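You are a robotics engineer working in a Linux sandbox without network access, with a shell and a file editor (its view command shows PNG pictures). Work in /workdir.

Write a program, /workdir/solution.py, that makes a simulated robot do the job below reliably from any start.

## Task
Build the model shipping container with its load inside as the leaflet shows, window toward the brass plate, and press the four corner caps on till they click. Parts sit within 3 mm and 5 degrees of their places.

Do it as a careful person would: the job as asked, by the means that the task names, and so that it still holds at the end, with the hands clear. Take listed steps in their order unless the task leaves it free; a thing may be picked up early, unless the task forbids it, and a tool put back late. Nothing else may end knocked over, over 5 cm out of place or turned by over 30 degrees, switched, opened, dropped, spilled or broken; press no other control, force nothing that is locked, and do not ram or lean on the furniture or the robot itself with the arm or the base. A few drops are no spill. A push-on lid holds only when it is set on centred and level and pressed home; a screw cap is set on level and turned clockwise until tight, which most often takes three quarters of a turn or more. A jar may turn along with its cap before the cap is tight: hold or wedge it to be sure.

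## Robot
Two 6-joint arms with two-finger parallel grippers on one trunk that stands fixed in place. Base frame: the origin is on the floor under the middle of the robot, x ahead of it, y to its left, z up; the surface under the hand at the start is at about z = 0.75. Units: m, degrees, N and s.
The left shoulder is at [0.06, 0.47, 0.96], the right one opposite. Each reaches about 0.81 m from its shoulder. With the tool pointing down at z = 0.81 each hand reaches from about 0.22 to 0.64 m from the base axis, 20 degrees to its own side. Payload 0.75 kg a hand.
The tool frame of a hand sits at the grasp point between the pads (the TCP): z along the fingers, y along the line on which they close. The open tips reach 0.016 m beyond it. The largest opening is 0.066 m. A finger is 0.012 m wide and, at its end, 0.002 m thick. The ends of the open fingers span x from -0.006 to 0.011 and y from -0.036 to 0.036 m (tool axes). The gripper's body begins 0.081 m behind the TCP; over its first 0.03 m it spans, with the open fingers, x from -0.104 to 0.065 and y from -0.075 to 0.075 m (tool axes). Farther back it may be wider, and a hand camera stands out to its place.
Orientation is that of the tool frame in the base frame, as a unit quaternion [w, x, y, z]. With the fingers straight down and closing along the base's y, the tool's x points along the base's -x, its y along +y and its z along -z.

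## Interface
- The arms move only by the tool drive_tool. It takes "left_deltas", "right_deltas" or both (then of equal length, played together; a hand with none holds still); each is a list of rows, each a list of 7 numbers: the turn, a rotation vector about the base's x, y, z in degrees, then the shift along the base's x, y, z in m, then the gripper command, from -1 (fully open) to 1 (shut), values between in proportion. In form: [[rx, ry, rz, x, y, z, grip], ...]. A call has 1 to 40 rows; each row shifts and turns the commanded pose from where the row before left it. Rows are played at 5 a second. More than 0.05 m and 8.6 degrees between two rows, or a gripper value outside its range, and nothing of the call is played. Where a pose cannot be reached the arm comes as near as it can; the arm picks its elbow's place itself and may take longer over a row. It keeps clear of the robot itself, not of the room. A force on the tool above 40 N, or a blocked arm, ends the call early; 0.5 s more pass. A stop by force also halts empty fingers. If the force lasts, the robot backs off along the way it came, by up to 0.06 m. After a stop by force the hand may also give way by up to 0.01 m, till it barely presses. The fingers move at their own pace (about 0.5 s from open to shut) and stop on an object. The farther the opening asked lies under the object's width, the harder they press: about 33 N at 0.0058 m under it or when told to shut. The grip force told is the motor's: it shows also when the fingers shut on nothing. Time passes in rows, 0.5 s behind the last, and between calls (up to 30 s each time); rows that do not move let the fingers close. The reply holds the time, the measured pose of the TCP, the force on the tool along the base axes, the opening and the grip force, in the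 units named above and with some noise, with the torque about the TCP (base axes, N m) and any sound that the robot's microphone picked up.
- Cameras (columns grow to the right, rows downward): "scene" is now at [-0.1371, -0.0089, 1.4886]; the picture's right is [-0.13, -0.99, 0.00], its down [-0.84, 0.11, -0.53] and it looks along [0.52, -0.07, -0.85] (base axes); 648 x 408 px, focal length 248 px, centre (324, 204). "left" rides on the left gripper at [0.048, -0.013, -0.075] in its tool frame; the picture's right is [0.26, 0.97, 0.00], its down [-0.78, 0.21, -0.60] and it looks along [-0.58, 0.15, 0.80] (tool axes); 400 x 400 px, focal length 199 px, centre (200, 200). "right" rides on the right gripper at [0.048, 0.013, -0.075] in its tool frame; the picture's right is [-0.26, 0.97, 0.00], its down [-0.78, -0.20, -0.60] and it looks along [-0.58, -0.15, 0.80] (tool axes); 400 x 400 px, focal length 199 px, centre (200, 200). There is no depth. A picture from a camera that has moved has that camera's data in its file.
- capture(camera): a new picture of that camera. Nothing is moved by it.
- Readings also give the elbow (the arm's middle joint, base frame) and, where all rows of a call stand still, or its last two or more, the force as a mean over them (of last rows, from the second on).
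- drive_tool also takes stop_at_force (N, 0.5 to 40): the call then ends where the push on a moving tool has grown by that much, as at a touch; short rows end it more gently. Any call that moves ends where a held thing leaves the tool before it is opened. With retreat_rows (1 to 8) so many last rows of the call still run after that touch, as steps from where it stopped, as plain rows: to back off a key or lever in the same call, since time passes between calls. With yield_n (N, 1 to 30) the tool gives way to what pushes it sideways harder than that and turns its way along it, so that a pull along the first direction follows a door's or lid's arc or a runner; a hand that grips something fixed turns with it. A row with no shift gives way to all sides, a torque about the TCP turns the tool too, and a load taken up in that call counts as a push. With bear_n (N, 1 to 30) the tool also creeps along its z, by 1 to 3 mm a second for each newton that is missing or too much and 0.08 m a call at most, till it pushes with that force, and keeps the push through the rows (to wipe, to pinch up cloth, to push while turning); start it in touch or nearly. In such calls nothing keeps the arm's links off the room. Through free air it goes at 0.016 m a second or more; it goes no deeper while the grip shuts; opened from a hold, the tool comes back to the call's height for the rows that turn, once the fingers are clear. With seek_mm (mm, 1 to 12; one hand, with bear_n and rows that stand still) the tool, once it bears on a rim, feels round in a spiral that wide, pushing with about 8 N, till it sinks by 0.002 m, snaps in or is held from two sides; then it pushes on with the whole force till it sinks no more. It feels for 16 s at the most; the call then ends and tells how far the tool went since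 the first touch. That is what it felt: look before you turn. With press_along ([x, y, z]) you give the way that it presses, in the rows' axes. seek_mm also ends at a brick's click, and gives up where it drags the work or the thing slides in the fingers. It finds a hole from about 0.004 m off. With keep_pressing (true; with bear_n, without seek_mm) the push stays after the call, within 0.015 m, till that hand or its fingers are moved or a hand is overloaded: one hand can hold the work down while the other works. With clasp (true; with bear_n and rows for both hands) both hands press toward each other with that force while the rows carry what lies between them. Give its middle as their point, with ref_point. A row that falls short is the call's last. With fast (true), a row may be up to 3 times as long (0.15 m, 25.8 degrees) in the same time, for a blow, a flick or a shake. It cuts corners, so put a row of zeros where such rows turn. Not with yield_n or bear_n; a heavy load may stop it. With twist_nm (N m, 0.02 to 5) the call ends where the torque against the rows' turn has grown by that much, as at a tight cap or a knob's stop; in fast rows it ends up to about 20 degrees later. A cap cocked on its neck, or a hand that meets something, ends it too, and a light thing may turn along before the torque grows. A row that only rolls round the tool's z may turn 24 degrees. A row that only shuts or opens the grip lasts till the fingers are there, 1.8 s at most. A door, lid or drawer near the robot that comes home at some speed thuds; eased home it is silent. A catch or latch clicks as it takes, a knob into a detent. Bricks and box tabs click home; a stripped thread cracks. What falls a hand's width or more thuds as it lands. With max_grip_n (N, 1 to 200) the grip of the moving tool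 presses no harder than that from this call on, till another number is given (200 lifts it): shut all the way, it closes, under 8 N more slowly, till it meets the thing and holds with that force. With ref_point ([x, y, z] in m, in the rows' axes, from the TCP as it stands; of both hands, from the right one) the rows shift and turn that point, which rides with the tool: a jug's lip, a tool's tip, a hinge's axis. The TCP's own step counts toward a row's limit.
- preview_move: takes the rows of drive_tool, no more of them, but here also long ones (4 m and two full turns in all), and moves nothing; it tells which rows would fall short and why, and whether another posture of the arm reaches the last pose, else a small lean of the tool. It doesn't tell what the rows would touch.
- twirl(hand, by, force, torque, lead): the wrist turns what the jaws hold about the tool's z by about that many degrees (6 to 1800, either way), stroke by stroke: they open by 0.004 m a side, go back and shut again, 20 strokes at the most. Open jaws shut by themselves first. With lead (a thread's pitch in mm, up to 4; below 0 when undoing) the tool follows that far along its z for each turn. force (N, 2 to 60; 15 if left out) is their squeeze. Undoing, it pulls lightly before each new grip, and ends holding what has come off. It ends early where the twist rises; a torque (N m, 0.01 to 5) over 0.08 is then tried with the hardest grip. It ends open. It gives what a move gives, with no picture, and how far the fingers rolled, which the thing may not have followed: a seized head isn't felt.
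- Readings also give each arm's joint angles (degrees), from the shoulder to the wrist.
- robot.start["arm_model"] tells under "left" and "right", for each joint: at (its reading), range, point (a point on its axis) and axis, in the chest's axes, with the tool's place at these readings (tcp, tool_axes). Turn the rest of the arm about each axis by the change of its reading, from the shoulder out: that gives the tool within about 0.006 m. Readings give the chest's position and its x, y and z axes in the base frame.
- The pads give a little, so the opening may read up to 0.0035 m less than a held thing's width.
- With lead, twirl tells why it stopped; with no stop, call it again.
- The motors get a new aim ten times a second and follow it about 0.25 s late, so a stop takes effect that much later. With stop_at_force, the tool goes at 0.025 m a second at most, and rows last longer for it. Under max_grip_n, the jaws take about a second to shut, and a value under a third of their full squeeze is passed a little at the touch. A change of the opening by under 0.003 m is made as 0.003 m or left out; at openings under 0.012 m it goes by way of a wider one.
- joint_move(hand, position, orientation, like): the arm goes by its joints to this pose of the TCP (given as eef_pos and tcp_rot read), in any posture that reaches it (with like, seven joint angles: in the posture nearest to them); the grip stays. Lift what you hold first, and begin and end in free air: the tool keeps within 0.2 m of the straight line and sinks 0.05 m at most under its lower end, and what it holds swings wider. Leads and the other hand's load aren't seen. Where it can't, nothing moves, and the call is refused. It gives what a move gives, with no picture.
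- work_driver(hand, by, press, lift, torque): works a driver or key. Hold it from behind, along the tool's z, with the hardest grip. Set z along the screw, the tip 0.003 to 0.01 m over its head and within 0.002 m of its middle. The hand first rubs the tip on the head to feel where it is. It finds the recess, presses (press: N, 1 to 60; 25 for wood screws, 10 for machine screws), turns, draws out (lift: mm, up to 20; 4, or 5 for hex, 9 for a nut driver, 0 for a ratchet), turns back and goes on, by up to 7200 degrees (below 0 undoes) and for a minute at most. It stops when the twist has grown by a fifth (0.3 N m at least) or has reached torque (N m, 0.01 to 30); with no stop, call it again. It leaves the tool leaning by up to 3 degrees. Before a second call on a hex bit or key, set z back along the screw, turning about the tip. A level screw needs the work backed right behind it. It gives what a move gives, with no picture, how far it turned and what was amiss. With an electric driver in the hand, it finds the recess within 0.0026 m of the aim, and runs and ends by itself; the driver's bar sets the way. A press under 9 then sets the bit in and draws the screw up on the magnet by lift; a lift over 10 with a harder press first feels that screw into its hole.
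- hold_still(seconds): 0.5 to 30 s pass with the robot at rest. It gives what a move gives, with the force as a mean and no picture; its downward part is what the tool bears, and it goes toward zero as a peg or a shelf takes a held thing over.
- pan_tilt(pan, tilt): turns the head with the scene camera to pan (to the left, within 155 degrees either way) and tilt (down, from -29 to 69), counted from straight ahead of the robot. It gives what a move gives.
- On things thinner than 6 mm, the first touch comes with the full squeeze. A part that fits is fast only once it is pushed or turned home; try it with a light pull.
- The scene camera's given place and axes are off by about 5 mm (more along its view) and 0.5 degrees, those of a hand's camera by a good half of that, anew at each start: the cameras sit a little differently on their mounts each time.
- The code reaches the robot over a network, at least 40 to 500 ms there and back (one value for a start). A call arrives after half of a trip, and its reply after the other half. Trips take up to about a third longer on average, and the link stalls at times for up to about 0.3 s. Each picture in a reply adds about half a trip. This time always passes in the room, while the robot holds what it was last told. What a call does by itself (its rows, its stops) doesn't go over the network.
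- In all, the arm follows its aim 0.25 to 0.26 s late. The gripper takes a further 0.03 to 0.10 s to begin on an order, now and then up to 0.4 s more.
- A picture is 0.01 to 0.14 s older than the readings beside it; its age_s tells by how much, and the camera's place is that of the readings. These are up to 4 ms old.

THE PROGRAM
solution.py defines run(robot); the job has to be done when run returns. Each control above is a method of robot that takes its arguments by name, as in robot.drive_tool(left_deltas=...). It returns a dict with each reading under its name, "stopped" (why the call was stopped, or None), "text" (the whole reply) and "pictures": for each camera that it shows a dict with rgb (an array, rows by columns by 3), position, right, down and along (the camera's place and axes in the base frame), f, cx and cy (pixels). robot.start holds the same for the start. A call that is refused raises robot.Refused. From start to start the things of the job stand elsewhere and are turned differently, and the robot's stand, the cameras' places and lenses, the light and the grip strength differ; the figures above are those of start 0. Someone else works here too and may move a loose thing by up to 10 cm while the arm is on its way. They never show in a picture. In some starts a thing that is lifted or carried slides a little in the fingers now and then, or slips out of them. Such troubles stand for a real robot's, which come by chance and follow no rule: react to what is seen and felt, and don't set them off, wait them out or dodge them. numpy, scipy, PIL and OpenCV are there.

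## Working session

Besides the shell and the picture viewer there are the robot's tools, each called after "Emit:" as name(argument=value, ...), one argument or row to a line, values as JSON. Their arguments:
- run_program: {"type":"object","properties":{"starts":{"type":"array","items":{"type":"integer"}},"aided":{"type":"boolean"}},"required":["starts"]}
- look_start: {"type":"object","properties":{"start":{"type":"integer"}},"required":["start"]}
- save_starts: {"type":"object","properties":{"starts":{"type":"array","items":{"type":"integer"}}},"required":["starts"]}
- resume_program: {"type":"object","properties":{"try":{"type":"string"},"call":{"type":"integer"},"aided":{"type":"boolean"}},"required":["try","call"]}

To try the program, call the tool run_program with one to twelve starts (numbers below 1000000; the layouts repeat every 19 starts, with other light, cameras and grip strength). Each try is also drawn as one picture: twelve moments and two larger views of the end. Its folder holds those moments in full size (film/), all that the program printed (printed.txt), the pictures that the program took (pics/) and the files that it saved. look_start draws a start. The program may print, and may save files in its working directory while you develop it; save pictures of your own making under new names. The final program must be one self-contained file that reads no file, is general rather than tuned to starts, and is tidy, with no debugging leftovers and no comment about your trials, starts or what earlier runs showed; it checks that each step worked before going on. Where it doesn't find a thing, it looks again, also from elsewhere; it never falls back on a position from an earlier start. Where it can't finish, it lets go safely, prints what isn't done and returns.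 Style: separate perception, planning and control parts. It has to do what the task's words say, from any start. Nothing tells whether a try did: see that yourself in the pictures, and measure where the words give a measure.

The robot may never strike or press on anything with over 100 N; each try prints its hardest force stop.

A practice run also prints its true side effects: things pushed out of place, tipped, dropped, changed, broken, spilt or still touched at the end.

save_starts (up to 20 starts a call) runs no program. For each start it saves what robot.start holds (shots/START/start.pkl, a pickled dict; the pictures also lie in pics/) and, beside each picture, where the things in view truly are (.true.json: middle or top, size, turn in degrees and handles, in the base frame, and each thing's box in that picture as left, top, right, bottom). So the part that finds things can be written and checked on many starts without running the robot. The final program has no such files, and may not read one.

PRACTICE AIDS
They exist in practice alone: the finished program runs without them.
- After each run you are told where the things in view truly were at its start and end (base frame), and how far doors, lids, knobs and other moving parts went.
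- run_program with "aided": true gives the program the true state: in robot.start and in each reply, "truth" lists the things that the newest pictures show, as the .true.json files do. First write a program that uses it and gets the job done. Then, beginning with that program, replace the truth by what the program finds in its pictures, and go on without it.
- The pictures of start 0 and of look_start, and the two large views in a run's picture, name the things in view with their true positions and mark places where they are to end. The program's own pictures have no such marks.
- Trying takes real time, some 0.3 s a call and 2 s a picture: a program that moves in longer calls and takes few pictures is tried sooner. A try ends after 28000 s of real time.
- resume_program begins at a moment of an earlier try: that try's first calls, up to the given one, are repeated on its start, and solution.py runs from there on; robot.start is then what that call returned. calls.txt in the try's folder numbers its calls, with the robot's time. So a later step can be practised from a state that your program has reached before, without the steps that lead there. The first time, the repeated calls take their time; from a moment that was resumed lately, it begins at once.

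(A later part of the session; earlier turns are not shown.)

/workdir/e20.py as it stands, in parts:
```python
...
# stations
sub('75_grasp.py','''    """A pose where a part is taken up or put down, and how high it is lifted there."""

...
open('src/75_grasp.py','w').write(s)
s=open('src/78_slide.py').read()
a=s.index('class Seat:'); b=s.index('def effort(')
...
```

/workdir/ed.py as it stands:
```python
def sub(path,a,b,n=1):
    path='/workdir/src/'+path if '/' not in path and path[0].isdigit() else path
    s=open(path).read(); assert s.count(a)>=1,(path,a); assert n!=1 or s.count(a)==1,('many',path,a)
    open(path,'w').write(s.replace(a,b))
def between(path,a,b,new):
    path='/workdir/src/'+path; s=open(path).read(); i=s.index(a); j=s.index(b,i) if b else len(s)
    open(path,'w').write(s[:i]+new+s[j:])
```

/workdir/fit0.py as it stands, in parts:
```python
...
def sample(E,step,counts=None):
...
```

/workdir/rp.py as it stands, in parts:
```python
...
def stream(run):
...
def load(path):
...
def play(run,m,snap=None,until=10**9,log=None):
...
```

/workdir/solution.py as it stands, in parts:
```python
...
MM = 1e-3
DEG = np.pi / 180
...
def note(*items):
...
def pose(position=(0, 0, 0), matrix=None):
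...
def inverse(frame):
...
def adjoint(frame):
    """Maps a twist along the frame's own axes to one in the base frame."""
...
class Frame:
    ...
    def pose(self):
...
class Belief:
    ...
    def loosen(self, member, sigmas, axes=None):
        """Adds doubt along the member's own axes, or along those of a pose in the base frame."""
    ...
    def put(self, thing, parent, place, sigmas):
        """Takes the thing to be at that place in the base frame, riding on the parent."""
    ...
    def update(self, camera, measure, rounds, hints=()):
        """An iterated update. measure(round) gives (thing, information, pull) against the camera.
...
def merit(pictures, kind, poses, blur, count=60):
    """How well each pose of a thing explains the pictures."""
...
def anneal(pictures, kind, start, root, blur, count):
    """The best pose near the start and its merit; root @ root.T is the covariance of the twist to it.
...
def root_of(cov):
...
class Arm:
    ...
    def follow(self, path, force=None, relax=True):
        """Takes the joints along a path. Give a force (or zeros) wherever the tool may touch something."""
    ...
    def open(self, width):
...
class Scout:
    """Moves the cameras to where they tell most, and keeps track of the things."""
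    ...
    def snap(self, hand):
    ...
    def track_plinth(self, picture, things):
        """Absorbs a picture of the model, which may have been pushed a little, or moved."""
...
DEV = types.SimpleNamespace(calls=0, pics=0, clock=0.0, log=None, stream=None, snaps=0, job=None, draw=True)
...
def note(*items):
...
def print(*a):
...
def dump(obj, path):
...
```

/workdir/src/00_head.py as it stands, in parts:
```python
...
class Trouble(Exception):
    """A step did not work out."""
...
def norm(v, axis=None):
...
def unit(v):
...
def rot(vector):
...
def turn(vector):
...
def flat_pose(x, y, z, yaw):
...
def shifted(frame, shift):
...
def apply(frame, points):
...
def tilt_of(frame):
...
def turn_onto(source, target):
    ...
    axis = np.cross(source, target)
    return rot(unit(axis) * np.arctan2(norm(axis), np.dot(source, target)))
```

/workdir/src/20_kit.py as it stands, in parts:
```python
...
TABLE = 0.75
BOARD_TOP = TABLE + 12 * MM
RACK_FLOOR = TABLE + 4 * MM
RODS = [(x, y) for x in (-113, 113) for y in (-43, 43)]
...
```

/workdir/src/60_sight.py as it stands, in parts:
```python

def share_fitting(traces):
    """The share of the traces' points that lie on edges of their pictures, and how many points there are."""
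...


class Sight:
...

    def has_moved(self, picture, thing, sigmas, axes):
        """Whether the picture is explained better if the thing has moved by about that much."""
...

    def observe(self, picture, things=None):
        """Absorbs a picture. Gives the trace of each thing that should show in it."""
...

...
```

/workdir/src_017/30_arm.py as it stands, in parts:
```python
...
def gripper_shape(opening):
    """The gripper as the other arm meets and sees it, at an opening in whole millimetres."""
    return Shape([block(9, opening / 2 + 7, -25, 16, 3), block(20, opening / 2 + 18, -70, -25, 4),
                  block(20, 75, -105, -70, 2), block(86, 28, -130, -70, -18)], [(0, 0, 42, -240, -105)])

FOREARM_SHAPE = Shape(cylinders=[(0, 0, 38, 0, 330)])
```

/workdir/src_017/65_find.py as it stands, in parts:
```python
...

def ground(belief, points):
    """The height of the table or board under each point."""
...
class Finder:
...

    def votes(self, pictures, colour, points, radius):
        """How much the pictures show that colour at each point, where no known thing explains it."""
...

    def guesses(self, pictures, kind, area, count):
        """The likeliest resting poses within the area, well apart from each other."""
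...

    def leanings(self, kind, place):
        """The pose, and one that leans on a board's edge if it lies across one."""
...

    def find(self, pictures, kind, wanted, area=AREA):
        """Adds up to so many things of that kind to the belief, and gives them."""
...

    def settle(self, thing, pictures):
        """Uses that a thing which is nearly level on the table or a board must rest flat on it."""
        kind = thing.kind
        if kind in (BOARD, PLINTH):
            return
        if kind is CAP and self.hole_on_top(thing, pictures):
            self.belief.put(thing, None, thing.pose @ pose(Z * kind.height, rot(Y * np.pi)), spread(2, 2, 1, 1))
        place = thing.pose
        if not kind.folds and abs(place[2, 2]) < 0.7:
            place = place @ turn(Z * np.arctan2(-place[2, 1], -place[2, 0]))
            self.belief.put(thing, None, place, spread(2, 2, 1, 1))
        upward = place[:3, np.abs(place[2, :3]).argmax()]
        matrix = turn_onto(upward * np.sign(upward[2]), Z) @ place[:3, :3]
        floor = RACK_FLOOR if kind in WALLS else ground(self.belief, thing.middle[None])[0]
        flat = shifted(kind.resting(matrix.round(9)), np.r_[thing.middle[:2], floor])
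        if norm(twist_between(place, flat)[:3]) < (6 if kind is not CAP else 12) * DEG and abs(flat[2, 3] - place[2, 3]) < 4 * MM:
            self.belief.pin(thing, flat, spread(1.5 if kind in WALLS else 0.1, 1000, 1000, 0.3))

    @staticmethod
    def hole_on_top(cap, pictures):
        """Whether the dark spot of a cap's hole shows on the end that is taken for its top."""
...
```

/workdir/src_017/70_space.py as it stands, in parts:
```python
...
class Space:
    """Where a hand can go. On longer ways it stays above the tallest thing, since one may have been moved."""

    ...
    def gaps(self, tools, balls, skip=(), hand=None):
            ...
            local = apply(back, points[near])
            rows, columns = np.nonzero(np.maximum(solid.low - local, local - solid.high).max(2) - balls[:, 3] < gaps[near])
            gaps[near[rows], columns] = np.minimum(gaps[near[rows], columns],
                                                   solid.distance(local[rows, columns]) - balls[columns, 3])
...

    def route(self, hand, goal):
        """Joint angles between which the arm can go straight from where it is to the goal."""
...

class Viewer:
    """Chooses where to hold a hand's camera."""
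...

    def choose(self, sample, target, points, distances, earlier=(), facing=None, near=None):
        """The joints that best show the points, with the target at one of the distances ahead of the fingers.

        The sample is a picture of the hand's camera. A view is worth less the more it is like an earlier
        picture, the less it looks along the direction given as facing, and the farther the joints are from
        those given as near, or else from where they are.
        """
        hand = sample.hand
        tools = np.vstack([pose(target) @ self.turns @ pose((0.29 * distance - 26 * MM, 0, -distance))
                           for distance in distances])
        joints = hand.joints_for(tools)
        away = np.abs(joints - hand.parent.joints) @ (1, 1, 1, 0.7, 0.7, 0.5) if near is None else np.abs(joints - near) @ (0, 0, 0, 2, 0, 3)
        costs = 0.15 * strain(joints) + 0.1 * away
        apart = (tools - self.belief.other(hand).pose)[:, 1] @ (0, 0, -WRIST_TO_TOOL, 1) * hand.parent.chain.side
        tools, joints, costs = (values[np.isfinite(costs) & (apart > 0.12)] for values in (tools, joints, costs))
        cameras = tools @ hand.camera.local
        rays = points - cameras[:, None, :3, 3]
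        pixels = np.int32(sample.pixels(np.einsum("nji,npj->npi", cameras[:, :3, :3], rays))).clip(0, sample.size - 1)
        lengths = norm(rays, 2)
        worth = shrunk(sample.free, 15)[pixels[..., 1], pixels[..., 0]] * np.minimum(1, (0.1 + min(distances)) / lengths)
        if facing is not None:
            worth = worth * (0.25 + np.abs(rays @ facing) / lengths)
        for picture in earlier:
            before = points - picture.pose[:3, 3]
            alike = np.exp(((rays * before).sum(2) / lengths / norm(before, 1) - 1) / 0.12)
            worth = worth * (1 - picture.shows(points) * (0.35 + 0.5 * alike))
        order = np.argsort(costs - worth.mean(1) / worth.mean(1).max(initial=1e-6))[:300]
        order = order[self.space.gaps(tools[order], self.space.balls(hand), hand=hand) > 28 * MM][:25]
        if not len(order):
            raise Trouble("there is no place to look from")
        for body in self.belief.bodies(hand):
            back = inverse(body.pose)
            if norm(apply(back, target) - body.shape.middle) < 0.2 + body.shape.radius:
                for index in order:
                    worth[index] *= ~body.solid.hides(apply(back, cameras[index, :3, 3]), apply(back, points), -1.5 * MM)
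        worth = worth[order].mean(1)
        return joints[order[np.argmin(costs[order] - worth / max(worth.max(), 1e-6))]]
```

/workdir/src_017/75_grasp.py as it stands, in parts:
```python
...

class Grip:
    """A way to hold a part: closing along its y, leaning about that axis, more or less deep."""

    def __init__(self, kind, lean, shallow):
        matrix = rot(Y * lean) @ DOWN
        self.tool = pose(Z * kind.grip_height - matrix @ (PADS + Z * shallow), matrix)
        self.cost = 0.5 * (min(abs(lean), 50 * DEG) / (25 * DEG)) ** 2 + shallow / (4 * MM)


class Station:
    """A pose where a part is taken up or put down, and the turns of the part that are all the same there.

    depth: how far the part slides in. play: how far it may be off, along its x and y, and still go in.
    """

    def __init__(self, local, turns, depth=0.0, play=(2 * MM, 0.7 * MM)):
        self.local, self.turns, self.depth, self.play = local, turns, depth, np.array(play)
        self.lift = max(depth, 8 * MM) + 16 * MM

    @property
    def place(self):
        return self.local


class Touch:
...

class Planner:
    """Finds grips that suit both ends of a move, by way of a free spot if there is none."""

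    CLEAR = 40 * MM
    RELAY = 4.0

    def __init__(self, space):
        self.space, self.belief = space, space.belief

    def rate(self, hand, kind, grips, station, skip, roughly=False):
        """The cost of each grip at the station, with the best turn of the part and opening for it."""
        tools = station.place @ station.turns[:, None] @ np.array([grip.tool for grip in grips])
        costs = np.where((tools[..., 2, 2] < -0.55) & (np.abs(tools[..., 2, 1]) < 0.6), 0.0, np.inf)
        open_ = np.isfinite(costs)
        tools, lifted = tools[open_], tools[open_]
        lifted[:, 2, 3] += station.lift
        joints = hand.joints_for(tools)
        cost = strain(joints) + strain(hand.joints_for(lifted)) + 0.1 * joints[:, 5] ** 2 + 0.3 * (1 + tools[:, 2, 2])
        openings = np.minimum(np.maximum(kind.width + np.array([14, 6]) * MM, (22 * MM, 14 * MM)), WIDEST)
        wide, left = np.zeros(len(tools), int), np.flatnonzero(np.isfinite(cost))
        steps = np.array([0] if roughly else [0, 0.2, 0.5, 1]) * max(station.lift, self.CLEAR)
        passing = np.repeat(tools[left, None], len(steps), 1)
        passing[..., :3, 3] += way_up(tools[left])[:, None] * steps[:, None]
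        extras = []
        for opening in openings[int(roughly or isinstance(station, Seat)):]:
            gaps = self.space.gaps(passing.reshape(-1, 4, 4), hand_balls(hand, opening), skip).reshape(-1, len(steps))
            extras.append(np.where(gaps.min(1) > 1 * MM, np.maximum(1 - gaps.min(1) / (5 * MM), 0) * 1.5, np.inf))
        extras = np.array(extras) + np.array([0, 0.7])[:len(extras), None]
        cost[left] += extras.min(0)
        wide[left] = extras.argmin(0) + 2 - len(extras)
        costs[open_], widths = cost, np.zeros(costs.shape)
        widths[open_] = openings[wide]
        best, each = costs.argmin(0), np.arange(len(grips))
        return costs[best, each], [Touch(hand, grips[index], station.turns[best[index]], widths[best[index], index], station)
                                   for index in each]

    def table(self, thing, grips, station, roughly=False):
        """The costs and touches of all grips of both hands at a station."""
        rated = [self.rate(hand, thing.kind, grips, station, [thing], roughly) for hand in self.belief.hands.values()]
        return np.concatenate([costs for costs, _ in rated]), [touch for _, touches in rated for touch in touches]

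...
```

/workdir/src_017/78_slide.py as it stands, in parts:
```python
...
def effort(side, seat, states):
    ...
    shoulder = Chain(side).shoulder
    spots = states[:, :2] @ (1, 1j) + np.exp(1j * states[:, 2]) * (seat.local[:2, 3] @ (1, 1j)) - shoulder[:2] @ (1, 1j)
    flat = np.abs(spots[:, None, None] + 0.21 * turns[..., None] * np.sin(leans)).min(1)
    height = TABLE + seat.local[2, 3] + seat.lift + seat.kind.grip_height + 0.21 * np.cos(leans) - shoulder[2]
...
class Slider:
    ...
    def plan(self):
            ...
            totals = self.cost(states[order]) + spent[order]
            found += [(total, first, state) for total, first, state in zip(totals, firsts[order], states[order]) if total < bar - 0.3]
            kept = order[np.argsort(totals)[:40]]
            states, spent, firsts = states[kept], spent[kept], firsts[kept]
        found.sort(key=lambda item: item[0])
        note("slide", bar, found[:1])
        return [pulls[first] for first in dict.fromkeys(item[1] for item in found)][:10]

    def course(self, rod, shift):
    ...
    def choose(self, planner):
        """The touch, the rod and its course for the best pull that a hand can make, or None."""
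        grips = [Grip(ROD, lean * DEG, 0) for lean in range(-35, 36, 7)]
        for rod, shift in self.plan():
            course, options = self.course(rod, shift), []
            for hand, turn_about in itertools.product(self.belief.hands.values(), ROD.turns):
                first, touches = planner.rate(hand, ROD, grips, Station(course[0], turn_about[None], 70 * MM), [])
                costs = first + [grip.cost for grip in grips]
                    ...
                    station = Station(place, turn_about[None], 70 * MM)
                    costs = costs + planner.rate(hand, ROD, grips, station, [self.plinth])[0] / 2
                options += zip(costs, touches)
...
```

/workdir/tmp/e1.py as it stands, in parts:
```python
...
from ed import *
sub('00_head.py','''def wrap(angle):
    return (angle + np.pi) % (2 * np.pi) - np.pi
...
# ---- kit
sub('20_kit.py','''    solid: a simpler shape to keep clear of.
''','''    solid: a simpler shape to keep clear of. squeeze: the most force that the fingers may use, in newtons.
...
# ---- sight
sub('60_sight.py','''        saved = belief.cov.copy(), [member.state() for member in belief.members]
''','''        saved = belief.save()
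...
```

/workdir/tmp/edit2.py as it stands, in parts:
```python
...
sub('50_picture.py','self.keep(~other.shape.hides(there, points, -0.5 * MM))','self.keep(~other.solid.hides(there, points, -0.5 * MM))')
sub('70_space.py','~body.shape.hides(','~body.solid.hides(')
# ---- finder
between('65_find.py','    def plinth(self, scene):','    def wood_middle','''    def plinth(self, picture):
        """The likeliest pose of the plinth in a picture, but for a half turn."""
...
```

```bash
cd /workdir; cat > tmp/e2.py <<'E'
import sys; sys.path.insert(0,'.')
from ed import *
between('60_sight.py','    def has_moved(self','    def observe(self','''    def follow(self, thing, pictures, pads):
        """Absorbs pictures of a held thing, after trying whether they fit better if it has slid on the pads."""
        belief, outcomes = self.belief, []
        slide, saved = adjoint(inverse(thing.pose) @ pads) * SLIDE, belief.save()
        doubt = belief.doubt(thing, thing.parent) + slide @ slide.T
        for slid in False, True:
            if slid:
                place = anneal(pictures, thing.kind, thing.pose, root_of(doubt), 6, 400)[0]
                belief.put(thing, thing.parent, place, np.zeros(6))
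                belief.loosen(thing, 1.5 * CREEP, pads)
            fit = self.refine(thing, pictures)
            worth = fit + merit(pictures, thing.kind, thing.pose[None], 1.6, 200)[0]
            outcomes.append((worth - slid * 0.2 / len(pictures), fit, belief.save()))
            belief.restore(saved)
        note("follow", thing.kind.name, len(pictures), *[np.array(outcome[:2]) for outcome in outcomes])
        belief.restore(max(outcomes, key=lambda outcome: outcome[0])[2])

''')
sub('60_sight.py','''def share_fitting(traces):''','''# How far a held thing may creep or slide, as twists about the middle of the pads.
CREEP = np.array([0.3 * DEG, 1 * DEG, 0.3 * DEG, 0.6 * MM, 0.2 * MM, 0.6 * MM])
SLIDE = np.array([0.5 * DEG, 10 * DEG, 0.5 * DEG, 4 * MM, 0.2 * MM, 4 * MM])


def share_fitting(traces):''')
E
python3 tmp/e2.py
cat > g4.py <<'E'
"""replay batch 017 with its own program; record confirm fits, and save belief+pictures at each own/lookout pair"""
from rp import *
run=sys.argv[1]; m=load(f'runs/{run}/solution.py'); S={s[0]:s for s in stream(run)}; m.print=lambda *a:None
NAMES={'plinth':'model plinth','pallet':'model pallet','bin':'model fruit bin','marble block':'model marble block','drum':'model drum','post':'corner post','long wall':'long ribbed wall','short wall':'short ribbed wall','door':'door panel','window':'window panel','roof':'container roof','cap':'corner cap'}
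fits=[]; os.makedirs(f'tmp/pairs',exist_ok=True); last={}
_s=m.Scout.shows
def shows(self,picture,thing,things=None,least=0):
    tr=self.sight.observe(picture,things).get(thing)
    if sys._getframe(1).f_code.co_name=='confirm': fits.append((thing.kind.name,m.DEV.calls,tr.fit if tr else 0,len(tr.points) if tr else 0))
    return tr is not None and tr.fit>=self.sight.bar and len(tr.points)>=least
m.Scout.shows=shows
def watch(self,thing,hand):
    picture,pads=self.snap(hand),thing.parent.pose@m.pose(m.PADS)
    self.track_plinth(picture,[o for o in self.belief.things if o is not thing])
    if last.get('thing') is not thing or m.DEV.calls-last['call']>12: last.update(thing=thing,first=thing.local.copy())
    if hand is thing.parent: last['own']=picture
    elif last.get('own') and last['call']>=m.DEV.calls-2:
        for p in (picture,last['own']): p.cache={}
        m.dump((self.belief,thing,[last['own'],picture],last['first'],S[m.DEV.calls][4]),f'tmp/pairs/{run}_{m.DEV.pics}.pkl')
    last['call']=m.DEV.calls
    if self.sight.has_moved(picture,thing,self.SLIP,pads): self.belief.loosen(thing,self.SLIP,pads)
    return self.shows(picture,thing,[thing])
m.Scout.watch=watch
try: play(run,m)
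except Exception as e: print('exc',e)
pickle.dump(fits,open(f'tmp/f_{run}.pkl','wb'))
E
(for s in 3 6 7 8 14 16 17 18 5 12; do echo 017_start$s; done | xargs -P2 -n1 python3 g4.py) > tmp/g4.out 2>&1 &
```

```text
(no output)
```

```bash
cd /workdir; cat > tmp/e3.py <<'E'
import sys; sys.path.insert(0,'.')
from ed import *
f='65_find.py'
between(f,'def ground(belief','    def votes(self','''def ground(belief, points, skip=None):
    """The height of what lies under each point: the table, a board, the plinth or a broad part."""
    heights = np.full(len(points), TABLE)
    for thing in belief.things:
        if thing.kind in (BOARD, PLINTH, PALLET, BIN, ROOF) and thing is not skip and thing.pose[2, 2] > 0.995:
            local = apply(inverse(thing.pose), points)[:, :2]
            for low, high in [] if isinstance(thing.parent, Hand) else thing.solid.boxes:
                if (high - low)[:2].max() > 10 * MM:
                    under = ((local >= low[:2]) & (local <= high[:2])).all(1)
                    heights = np.maximum(heights, under * (thing.pose[2, 3] + high[2]))
    return heights


def overlap(kind, place, other):
    """Which share of a thing at that place would lie inside the other thing."""
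    distances = other.solid.distance(apply(inverse(other.pose) @ place, kind.bulk))
    return np.mean(distances < (other.kind in PARTS) * 1.5 * MM)


class Finder:
    """Searches whole pictures for things that are not yet known."""

    AREA = np.mgrid[0.16:0.72:0.005, -0.7:0.66:0.005, TABLE:TABLE + 1].reshape(3, -1).T
    FAINT = 1.1

    def __init__(self, sight):
        self.sight, self.belief = sight, sight.belief

    def area(self, spots=None, radius=0.0):
        """The points of the table, or those within the radius of one of the spots."""
        area = self.AREA[self.belief.table_room(self.AREA) > -5 * MM]
        return area if spots is None else area[cKDTree(spots[:, :2]).query(area[:, :2])[0] < radius]

''')
between(f,'    def guesses(self','    def leanings(self','''    def hints(self, scene, kind, count):
        """A few spots, well apart, where a picture of the whole table shows the colour of that kind."""
        spots, found = self.area(), []
        spots[:, 2] = ground(self.belief, spots) + min(kind.width, kind.height) / 2
        votes = self.votes([scene], kind.colour, spots, kind.shape.radius)
        while len(found) < count and votes.max() > 0.3:
            found.append(spots[votes.argmax()])
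            votes[norm(spots - found[-1], 1) < 80 * MM] = 0
        return np.array(found)

    def guesses(self, pictures, kind, stance, area, count):
        """The likeliest poses in that stance within the area, well apart from each other."""
        radius, found = kind.shape.radius, []
        spots = np.c_[area[:, :2], ground(self.belief, area)]
        if kind is BOARD or kind in WALLS:
            spots[:, 2] = TABLE if kind is BOARD else RACK_FLOOR
        votes = self.votes(pictures, kind.cue[0], spots + apply(stance, Z * kind.cue[1]), radius)
        period = 2 * np.pi / kind.folds if kind.folds else 1e-3
        period = period if stance[2, 2] ** 2 > 0.5 else np.pi if kind.reversible or kind is CAP else 2 * np.pi
        yaws = np.linspace(0, period, int(period * min(radius, 0.12) / (7 * MM)) + 1, endpoint=False)
        poses = flat_poses(spots[votes > np.clip(0.7 * votes.max(initial=0), 0.05, 0.45)], yaws) @ stance
        merits = merit(pictures, kind, poses, 6 if kind is BOARD else 2.5)
        middles = poses[:, :3] @ np.r_[kind.shape.middle, 1]
        while len(found) < count and merits.max(initial=0) > 0.2:
            best = merits.argmax()
            clash = any(overlap(kind, poses[best], other) > 0.3 for other in self.belief.things)
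            found += [] if clash else [poses[best]]
            merits[norm(middles - middles[best], 1) < (8 * MM if clash else min(0.6 * radius, 20 * MM))] = 0
        return found

''')
between(f,'    def find(self','    def settle(self','''    def candidates(self, pictures, kind, area, count, askew):
        """Poses that fit the pictures, the best first and no two alike, each with its merit."""
        sigmas = spread(0, 2, 6, 0) if kind is BOARD else spread(1, 2, 4, 1) if kind in WALLS else spread(10, 5, 4, 3)
        tries, kept = [], []
        for stance in kind.stances:
            for guess in self.guesses(pictures, kind, stance, area, count):
                chosen = self.best_pictures(pictures, kind, guess, 8 if kind.shape.radius > 0.1 else 4)
                starts = [(start, sigmas, 50) for start in self.leanings(kind, guess)]
                starts += [(shifted(guess, Z * 5 * MM), spread(22, 15, 5, 6), 200)] * askew
                tries += [anneal(chosen, kind, start, about_middle(kind, sigmas), 4, size)[0]
                          for start, sigmas, size in starts if chosen]
        merits = merit(pictures, kind, np.array(tries).reshape(-1, 4, 4), 1.6, 200)
        for index in np.argsort(-merits):
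            steps = [inverse(place) @ tries[index] for place, _ in kept]
            if not any(norm(apply(step, kind.shape.middle) - kind.shape.middle) < 2.5 * MM and step[2, 2] > 0.99
                       for step in steps):
                kept.append((tries[index], merits[index]))
        return kept

    def enter(self, pictures, kind, place, score):
        """Adds a thing to the belief and fits it to the pictures."""
        thing = self.belief.add(kind, place, spread(0.03, 1, 3, 0.3) if kind is BOARD else spread(2, 2, 1.5, 1.5))
        thing.worth = score + self.sight.refine(thing, self.best_pictures(pictures, kind, place, 6))
        return thing

    def find(self, pictures, kind, wanted, area, askew=False):
        """Adds up to so many things of that kind to the belief, and gives them; if askew, at any tilt."""
        for picture in pictures:
            self.sight.place(picture)
        rated, found, saved = [], [], self.belief.save()
        for place, score in self.candidates(pictures, kind, area, wanted + (9 if kind is BOARD else 3), askew):
            if len(rated) < 2 * wanted + 4 and self.is_free(kind, place):
                thing = self.enter(pictures, kind, place, score)
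                rated.append((thing.worth - 0.08 * (abs(place[2, 2]) < 0.7 or place[2, 2] < 0), place, score))
                self.belief.restore(saved)
        for worth, place, score in sorted(rated, key=lambda item: -item[0]):
            if len(found) < wanted and worth > self.FAINT * (kind is not BOARD) and self.is_free(kind, place):
                found.append(self.enter(pictures, kind, place, score))
                self.settle(found[-1], pictures)
                note("found", kind.name, score, found[-1].worth - score, found[-1].middle, tilt_of(found[-1].pose) / DEG)
        return found

    def is_free(self, kind, place):
        return all(overlap(kind, place, other) < 0.3 for other in self.belief.things)

''')
between(f,'    def settle(self','    @staticmethod\n    def hole_on_top','''    def settle(self, thing, pictures):
        """Tells a thing's top from its bottom, and uses that one which is nearly level must rest flat."""
        kind, upended = thing.kind, pose(Z * thing.kind.height, rot(Y * np.pi))
        if kind is BOARD:
            return
        if thing.pose[2, 2] < 0 if kind.reversible else kind is CAP and self.hole_on_top(thing, pictures):
            self.belief.reframe(thing, upended)
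        if not kind.folds and abs(thing.pose[2, 2]) < 0.7:
            self.belief.reframe(thing, turn(Z * np.arctan2(-thing.pose[2, 1], -thing.pose[2, 0])))
        floor = RACK_FLOOR if kind in WALLS else ground(self.belief, thing.middle[None], thing)[0]
        flat = shifted(kind.resting(levelled(thing.pose)), np.r_[thing.middle[:2], floor])
        turned, risen = norm(twist_between(thing.pose, flat)[:3]), abs((thing.pose - flat)[2, 3])
        if turned < (12 if kind is CAP else 6) * DEG and risen < 4 * MM:
            self.belief.pin(thing, flat, spread(1.5 if kind in WALLS else 0.1, 1000, 1000, 0.3))

''')
sub('00_head.py','''    return rot(unit(axis) * np.arctan2(norm(axis), np.dot(source, target)))
''','''    return rot(unit(axis) * np.arctan2(norm(axis), np.dot(source, target)))


def levelled(frame):
    """The rotation nearest to the frame's in which one of its axes stands upright."""
    upward = frame[:3, np.abs(frame[2, :3]).argmax()]
    return (turn_onto(upward * np.sign(upward[2]), Z) @ frame[:3, :3]).round(9)
''')
sub('20_kit.py','''BOARD_TOP = TABLE + 12 * MM
''','')
E
python3 tmp/e3.py; grep -n "BOARD_TOP" src/*.py; cat tmp/g4.out
```

```text
(no output)
```

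```bash
cd /workdir; cat > tmp/e4.py <<'E'
import sys; sys.path.insert(0,'.')
from ed import *
# ---- arm shape
between('30_arm.py','    return Shape([block(9, opening','FOREARM_SHAPE','''    fingers = [block(half, thickness / 2, low, high, x, sign * (opening + thickness) / 2) for sign in (-1, 1)
               for half, x, thickness, low, high in ((7, 3, 5, 3, 16), (11, 3, 8, -10, 3), (15, 4, 13, -27, -10))]
    body = [block(22, opening / 2 + 19, -70, -27, 5), block(20, 75, -105, -70, 2), block(86, 28, -130, -70, -18)]
    return Shape(fingers + body, [(0, 0, 42, -240, -105)])


''')
# ---- finder: seats as guesses
f='65_find.py'
sub(f,'''        self.sight, self.belief = sight, sight.belief

    def area''','''        self.sight, self.belief, self.seats = sight, sight.belief, []

    def area''')
sub(f,'''        tries, kept = [], []
        for stance in kind.stances:
            for guess in self.guesses(pictures, kind, stance, area, count):
                chosen = self.best_pictures(pictures, kind, guess, 8 if kind.shape.radius > 0.1 else 4)
                starts = [(start, sigmas, 50) for start in self.leanings(kind, guess)]
                starts += [(shifted(guess, Z * 5 * MM), spread(22, 15, 5, 6), 200)] * askew
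                tries += [anneal(chosen, kind, start, about_middle(kind, sigmas), 4, size)[0]
                          for start, sigmas, size in starts if chosen]
''','''        guesses = [guess for stance in kind.stances for guess in self.guesses(pictures, kind, stance, area, count)]
        tries, kept = [], []
        for guess in guesses + [seat.place for seat in self.seats if seat.kind is kind and not seat.part]:
            chosen = self.best_pictures(pictures, kind, guess, 8 if kind.shape.radius > 0.1 else 4)
            starts = [(start, sigmas, 50) for start in self.leanings(kind, guess)]
            starts += [(shifted(guess, Z * 5 * MM), spread(22, 15, 5, 6), 200)] * askew
            tries += [anneal(chosen, kind, start, about_middle(kind, doubt), 4, size)[0]
                      for start, doubt, size in starts if chosen]
''')
# ---- space
f='70_space.py'
sub(f,'''    """Where a hand can go. On longer ways it stays above the tallest thing, since one may have been moved."""''',
'''    """Where a hand can go. A load is carried low; an empty hand keeps above any thing that may have been moved."""''')
between(f,'    def route(self','class Viewer','''    def ways(self, hand, goal):
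        """Lists of joint angles that lead to the goal: first the lowest and plainest, then some that back off."""
        start, balls = hand.parent.joints, self.balls(hand)
        ends = np.array([hand.pose_at(joints) for joints in (start, goal)])
        safe = TABLE + self.TALLEST - (ends[:, 2, :3] @ balls[:, :3].T - balls[:, 3]).min()
        far = norm((ends[1] - ends[0])[:2, 3]) > 40 * MM and not self.belief.held(hand)
        lowest = max(ends[:, 2, 3].min(), safe * far)
        levels = np.unique([lowest, *(max(lowest, ends[:, 2, 3].max()) + np.array([0, 25, 50, 80, 120, 160]) * MM)])
        aside = Y * hand.parent.chain.side * 70 * MM
        backs = [[joints] + [hand.joints_for(shifted(end, step)) for step in (-60 * MM * end[:3, 2], aside)]
                 for joints, end in zip((start, goal), ends)]
        for last, first in itertools.product(backs[1], backs[0]):
            for level in levels:
                rises = [(joints, level - hand.pose_at(joints)[2, 3]) for joints in (first, last)]
                lifts = [self.raised(hand, joints, rise) if rise > 5 * MM else joints for joints, rise in rises]
                yield np.array([start, first, *lifts, last, goal])

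    def route(self, hand, goal):
        """Joint angles between which the arm can go straight from where it is to the goal."""
        balls, best = self.balls(hand), (-np.inf, None)
        for stops in self.ways(hand, goal):
            if np.isfinite(strain(stops[norm(stops - stops[0], 1) > 0], 4 * DEG)).all():
                path = np.vstack([np.linspace(a, b, int(np.abs(b - a) @ (50, 50, 40, 20, 20, 10)) + 2)
                                  for a, b in zip(stops, stops[1:])])
                tools = np.array([hand.pose_at(joints) for joints in path])
                gaps = self.gaps(tools, balls, hand=hand)
                gone = np.r_[0, np.cumsum(norm(np.diff(tools[:, :3, 3], axis=0), 1))]
                needed = np.minimum(gaps[0] + 0.15 * gone, gaps[-1] + 0.15 * (gone[-1] - gone)).clip(max=20 * MM)
                best = max(best, ((gaps - needed).min(), stops[1:]), key=lambda item: item[0])
            if best[0] > -2 * MM:
                break
        if best[0] < -12 * MM:
            raise Trouble("the way is not free")
        return best[1]


''')
between(f,'    def choose(self, sample',None,'''    def choose(self, sample, target, points, distances, earlier=(), facing=None, near=None):
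        """The joints that best show the points, with the target at one of the distances ahead of the fingers.

        The sample is a picture of the hand's camera. A view is worth less the more it is like an earlier
        picture, the less it looks along the directions given as facing, and the farther the joints are from
        those given as near, or else from where they are.
        """
        hand = sample.hand
        tools = np.vstack([pose(target) @ self.turns @ pose((0.29 * distance - 26 * MM, 0, -distance))
                           for distance in distances])
        joints = hand.joints_for(tools)
        near, weights = (hand.parent.joints, (1, 1, 1, 0.7, 0.7, 0.5)) if near is None else (near, (0, 0, 0, 2, 0, 3))
        costs = 0.15 * strain(joints) + 0.1 * np.abs(joints - near) @ weights
        apart = (tools - self.belief.other(hand).pose)[:, 1] @ (0, 0, -WRIST_TO_TOOL, 1) * hand.parent.chain.side
        tools, joints, costs = (values[np.isfinite(costs) & (apart > 0.12)] for values in (tools, joints, costs))
        cameras = tools @ hand.camera.local
        rays = points - cameras[:, None, :3, 3]
        pixels = np.int32(sample.pixels(np.einsum("nji,npj->npi", cameras[:, :3, :3], rays))).clip(0, sample.size - 1)
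        lengths = norm(rays, 2)
        worth = shrunk(sample.free, 15)[pixels[..., 1], pixels[..., 0]] * ((0.1 + min(distances)) / lengths).clip(max=1)
        if facing is not None:
            worth = worth * (0.25 + norm(rays @ np.transpose(facing), 2) / lengths)
        for picture in earlier:
            before = points - picture.pose[:3, 3]
            alike = np.exp(((rays * before).sum(2) / lengths / norm(before, 1) - 1) / 0.12)
            worth = worth * (1 - picture.shows(points) * (0.35 + 0.5 * alike))
        order = np.argsort(costs - worth.mean(1) / worth.mean(1).max(initial=1e-6))[:600]
        order = order[self.space.gaps(tools[order], self.space.balls(hand), hand=hand) > 28 * MM][:40]
        if not len(order):
            raise Trouble("there is no place to look from")
        for body in self.belief.bodies(hand):
            back = inverse(body.pose)
            if norm(apply(back, target) - body.shape.middle) < 0.2 + body.shape.radius:
                for index, eye in zip(order, apply(back, cameras[order, :3, 3])):
                    worth[index] *= ~body.solid.hides(eye, apply(back, points), -1.5 * MM)
        worth = worth[order].mean(1)
        return joints[order[np.argmin(costs[order] - worth / max(worth.max(), 1e-6))]]
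''')
sub(f,'''            rows, columns = np.nonzero(np.maximum(solid.low - local, local - solid.high).max(2) - balls[:, 3] < gaps[near])
''','''            outside = np.maximum(solid.low - local, local - solid.high).max(2)
            rows, columns = np.nonzero(outside - balls[:, 3] < gaps[near])
''')
# ---- grasp planner
f='75_grasp.py'
between(f,'class Grip:','class Station:','''class Grip:
    """A way to hold a part: closing along the y of a frame on it, leaning about that axis, more or less deep."""

    def __init__(self, frame, width, lean, shallow):
        matrix = rot(Y * lean) @ DOWN
        self.frame, self.width, self.tool = frame, width, frame @ pose(-matrix @ (PADS + Z * shallow), matrix)
        self.cost = 0.5 * (min(abs(lean), 50 * DEG) / (25 * DEG)) ** 2 + shallow / (4 * MM)


def grips_for(kind, upward=1.0):
    """The grips worth trying on a part whose axis points so much upward: across it, and if it lies, also endwise."""
    heights, leans = [kind.grip_height], np.arange(-42, 43, 7) if upward > 0.7 else np.arange(-174, 181, 6)
    if upward < -0.7:
        heights = [kind.height - kind.grip_height]
    if upward <= 0.7 and abs(heights[0] - kind.height / 2) > 4 * MM:
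        heights.append(kind.height / 2)
    frames = [(pose(Z * height), kind.width) for height in heights]
    if abs(upward) <= 0.7 and kind.height < 52 * MM:
        frames += [(pose(kind.shape.middle, rot(X * sign * np.pi / 2)), kind.height) for sign in (-1, 1)]
    return [Grip(frame, width, lean * DEG, shallow * MM)
            for frame, width in frames for lean in leans for shallow in (0, 2.5)]


''')
between(f,'class Planner:',None,'''class Planner:
    """Finds grips that suit both ends of a move, by way of free spots if there is none."""

    CLEAR = 40 * MM
    RELAY = 4.0

    def __init__(self, space):
        self.space, self.belief, self.least_gap = space, space.belief, 1 * MM

    def rate(self, hand, grips, station, skip, roughly=False):
        """The cost of each of these equally wide grips at the station, with the best turn and opening for it."""
        tools = station.place @ station.turns[:, None] @ np.array([grip.tool for grip in grips])
        costs = np.where((tools[..., 2, 2] < -0.55) & (np.abs(tools[..., 2, 1]) < 0.6), 0.0, np.inf)
        open_ = np.isfinite(costs)
        tools, lifted = tools[open_], tools[open_]
        lifted[:, 2, 3] += station.lift
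        joints = hand.joints_for(tools)
        cost = strain(joints) + strain(hand.joints_for(lifted)) + 0.1 * joints[:, 5] ** 2
        cost += 0.3 * (1 + tools[:, 2, 2]) + 3 * tools[:, 2, 1] ** 2
        openings = np.minimum(np.maximum(grips[0].width + np.array([14, 6]) * MM, (22 * MM, 14 * MM)), WIDEST)
        wide, left = np.zeros(len(tools), int), np.flatnonzero(np.isfinite(cost))
        steps = np.array([0] if roughly else [0, 0.2, 0.5, 1]) * max(station.lift, self.CLEAR)
        passing = np.repeat(tools[left, None], len(steps), 1)
        passing[..., :3, 3] += way_up(tools[left])[:, None] * steps[:, None]
        extras = []
        for opening in openings[int(roughly or isinstance(station, Seat)):]:
            gaps = self.space.gaps(passing.reshape(-1, 4, 4), hand_balls(hand, opening), skip)
            gaps = gaps.reshape(-1, len(steps)).min(1)
            extras.append(np.where(gaps > self.least_gap, np.maximum(1 - gaps / (5 * MM), 0) * 1.5, np.inf))
        extras = np.array(extras) + np.array([0, 0.7])[:len(extras), None]
        cost[left] += extras.min(0)
        wide[left] = extras.argmin(0) + 2 - len(extras)
        costs[open_], widths = cost, np.zeros(costs.shape)
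        widths[open_] = openings[wide]
        return costs.min(0), [Touch(hand, grips[index], station.turns[best], widths[best, index], station)
                              for index, best in enumerate(costs.argmin(0))]

    def table(self, thing, grips, station, roughly=False):
        """The costs and touches of all grips of both hands at a station."""
        rated = [self.rate(hand, list(alike), station, [thing], roughly) for hand in self.belief.hands.values()
                 for _, alike in itertools.groupby(grips, lambda grip: grip.width)]
        return np.concatenate([costs for costs, _ in rated]), [touch for _, touches in rated for touch in touches]

    def spots(self, thing, handy):
        """Free level spots to put a part down, well apart from each other; if handy, a few near its own arm."""
        area = Finder.AREA[::7].copy()
        area[:, 2] = ground(self.belief, area, thing)
        reach = min(thing.shape.radius, 45 * MM) + 14 * MM
        ring = np.array([rot(Z * angle)[:, 0] * reach for angle in np.arange(8) * np.pi / 4])
        level = np.all([ground(self.belief, area + step, thing) == area[:, 2] for step in ring], 0)
        area = area[level & (self.belief.table_room(area) > reach + 25 * MM) & (area[:, 0] < 0.58)]
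        room = np.full(len(area), 0.1)
        for body in self.belief.things + self.belief.fixtures:
            if body is not thing and getattr(body, "kind", None) is not BOARD:
                room = np.minimum(room, body.solid.distance(apply(inverse(body.pose), area + Z * 8 * MM)))
        chosen, far = [], np.abs(norm((area - Chain(side_of(thing)).shoulder)[:, :2], 1) - 0.38)
        for index in np.argsort(handy * 0.4 * far - room):
            if room[index] > reach and all(norm(area[index] - other) > 0.06 for other in chosen):
                chosen.append(area[index])
        return chosen[:4 if handy else 24]

    def stopovers(self, thing, upward=1.0):
        """Stations on free spots, each with an extra cost. A part that is let go askew rights itself."""
        kind, tipping = thing.kind, np.arctan2(thing.kind.width, thing.kind.height)
        stances, turns, yaws = [(0, 3 * (kind in WALLS))], kind.turns, np.arange(0, 360 / (kind.folds or 360), 22.5)
        if upward <= 0.7:
            shares = np.array([-0.5, -0.25, 0, 0.25, 0.5])
            stances = [(share * tipping, abs(share)) for share in shares] + [(np.pi, 0)] * int(upward < -0.7)
            stances += [(sign * np.pi / 2 + share * (np.pi / 2 - tipping), abs(share))
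                        for sign in (-1, 1) for share in (shares if upward < -0.7 else [0])]
            turns, yaws = kind.turns[np.abs(kind.turns[:, 1, 1]) > 0.999], np.arange(0, 180, 30)
        return [(Station(flat_pose(*spot, yaw * DEG) @ kind.resting(rot(Y * angle)), turns), 3 * extra)
                for spot in self.spots(thing, upward <= 0.7) for yaw in yaws for angle, extra in stances]

    def plan(self, thing, start, goal, variety):
        """The touches at both ends of the next move of a part toward the goal; tighter ones if need be.

        The variety is how much chance adds to the costs, so that a move that failed is not merely repeated.
        """
        try:
            for self.least_gap in 1 * MM, -1 * MM:
                touches = self.next_move(thing, start, goal, variety)
                if touches:
                    return touches
        finally:
            self.least_gap = 1 * MM
        raise Trouble(f"no grip brings the {thing.kind.name} to its place")

    def next_move(self, thing, start, goal, variety):
        grips = grips_for(thing.kind, start.place[2, 2])
        own = np.tile([grip.cost for grip in grips], 2) + RANDOM.uniform(0, variety, 2 * len(grips))
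        (first, takes), (last, leaves) = self.table(thing, grips, start), self.table(thing, grips, goal)
        best = np.argmin(first + own + last)
        direct = (first + own + last)[best]
        worth_a_detour = direct > 1.5 * self.RELAY + variety and np.isfinite(first).any()
        stations, checked = self.stopovers(thing, start.place[2, 2]) if worth_a_detour else [], {}
        costs = np.array([self.table(thing, grips, station, True)[0] + extra for station, extra in stations])
        while stations:
            onward = (costs + own + last).min(1) + self.RELAY
            for _ in range(2):
                onward = np.minimum(onward, (costs + own + (costs + onward[:, None]).min(0)).min(1) + self.RELAY)
            totals = first + own + costs + onward[:, None]
            index, choice = np.unravel_index(totals.argmin(), totals.shape)
            if totals.min() >= direct:
                break
            if index in checked:
                note("plan by a stopover", totals.min(), direct, checked[index][choice].station.place[:3, 2:].T)
                return takes[choice], checked[index][choice]
            exact, checked[index] = self.table(thing, grips, stations[index][0])
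            costs[index] = exact + stations[index][1]
        note("plan direct", direct)
        return (takes[best], leaves[best]) if np.isfinite(direct) else None

    def best_turn(self, thing, station):
        """The turn in which the hand that holds a part best brings it to the station, or None if it cannot."""
        hand = thing.parent
        places = np.array([shifted(station.place, Z * station.lift * share) for share in (0, 0.5, 1)])
        tools = places @ station.turns[:, None] @ inverse(thing.local)
        gaps = self.space.gaps(tools.reshape(-1, 4, 4), hand_balls(hand, hand.opening + 4 * MM), [thing])
        gaps = gaps.reshape(-1, 3).min(1)
        costs = strain(hand.joints_for(tools), 4 * DEG).max(1) + np.maximum(1 - gaps / (2 * MM), 0)
        costs += np.where(gaps > -2 * MM, 2.0 * (np.arange(len(gaps)) > 0), np.inf)
        return station.turns[costs.argmin()] if np.isfinite(costs.min()) else None

    def anywhere(self, thing):
        """Stations to get rid of a held part: upright if that can be, and else the way it hangs in the fingers."""
        yield from [] if thing.kind in WALLS else [station for station, _ in self.stopovers(thing)]
        hanging = thing.kind.resting(DOWN @ thing.local[:3, :3])
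        for spot, yaw in itertools.product(self.spots(thing, True), (0, 45, -45)):
            yield Station(flat_pose(*spot, yaw * DEG) @ hanging, thing.kind.turns[:1])
''')
f='78_slide.py'
sub(f,'''        grips = [Grip(ROD, lean * DEG, 0) for lean in range(-35, 36, 7)]
''','''        grips = [Grip(pose(Z * ROD.grip_height), ROD.width, lean * DEG, 0) for lean in range(-35, 36, 7)]
''')
sub(f,'planner.rate(hand, ROD, grips, Station','planner.rate(hand, grips, Station')
sub(f,'planner.rate(hand, ROD, grips, station','planner.rate(hand, grips, station')
sub(f,'''    spots = states[:, :2] @ (1, 1j) + np.exp(1j * states[:, 2]) * (seat.local[:2, 3] @ (1, 1j)) - shoulder[:2] @ (1, 1j)
''','''    spots = (states[:, :2] - shoulder[:2]) @ (1, 1j) + np.exp(1j * states[:, 2]) * (seat.local[:2, 3] @ (1, 1j))
''')
sub(f,'''            found += [(total, first, state) for total, first, state in zip(totals, firsts[order], states[order]) if total < bar - 0.3]
''','''            found += [(total, first) for total, first in zip(totals, firsts[order]) if total < bar - 0.3]
''')
sub(f,'''        found.sort(key=lambda item: item[0])
        note("slide", bar, found[:1])
        return [pulls[first] for first in dict.fromkeys(item[1] for item in found)][:10]
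''','''        note("slide", bar, sorted(found)[:1])
        return [pulls[first] for first in dict.fromkeys(first for _, first in sorted(found))][:10]
''')
E
python3 tmp/e4.py; cat tmp/g4.out; ls tmp/f_* | wc -l
```

```text
exc the plinth is not to be made out
exc the plinth is not to be made out
exc the plinth is not to be made out
8
```

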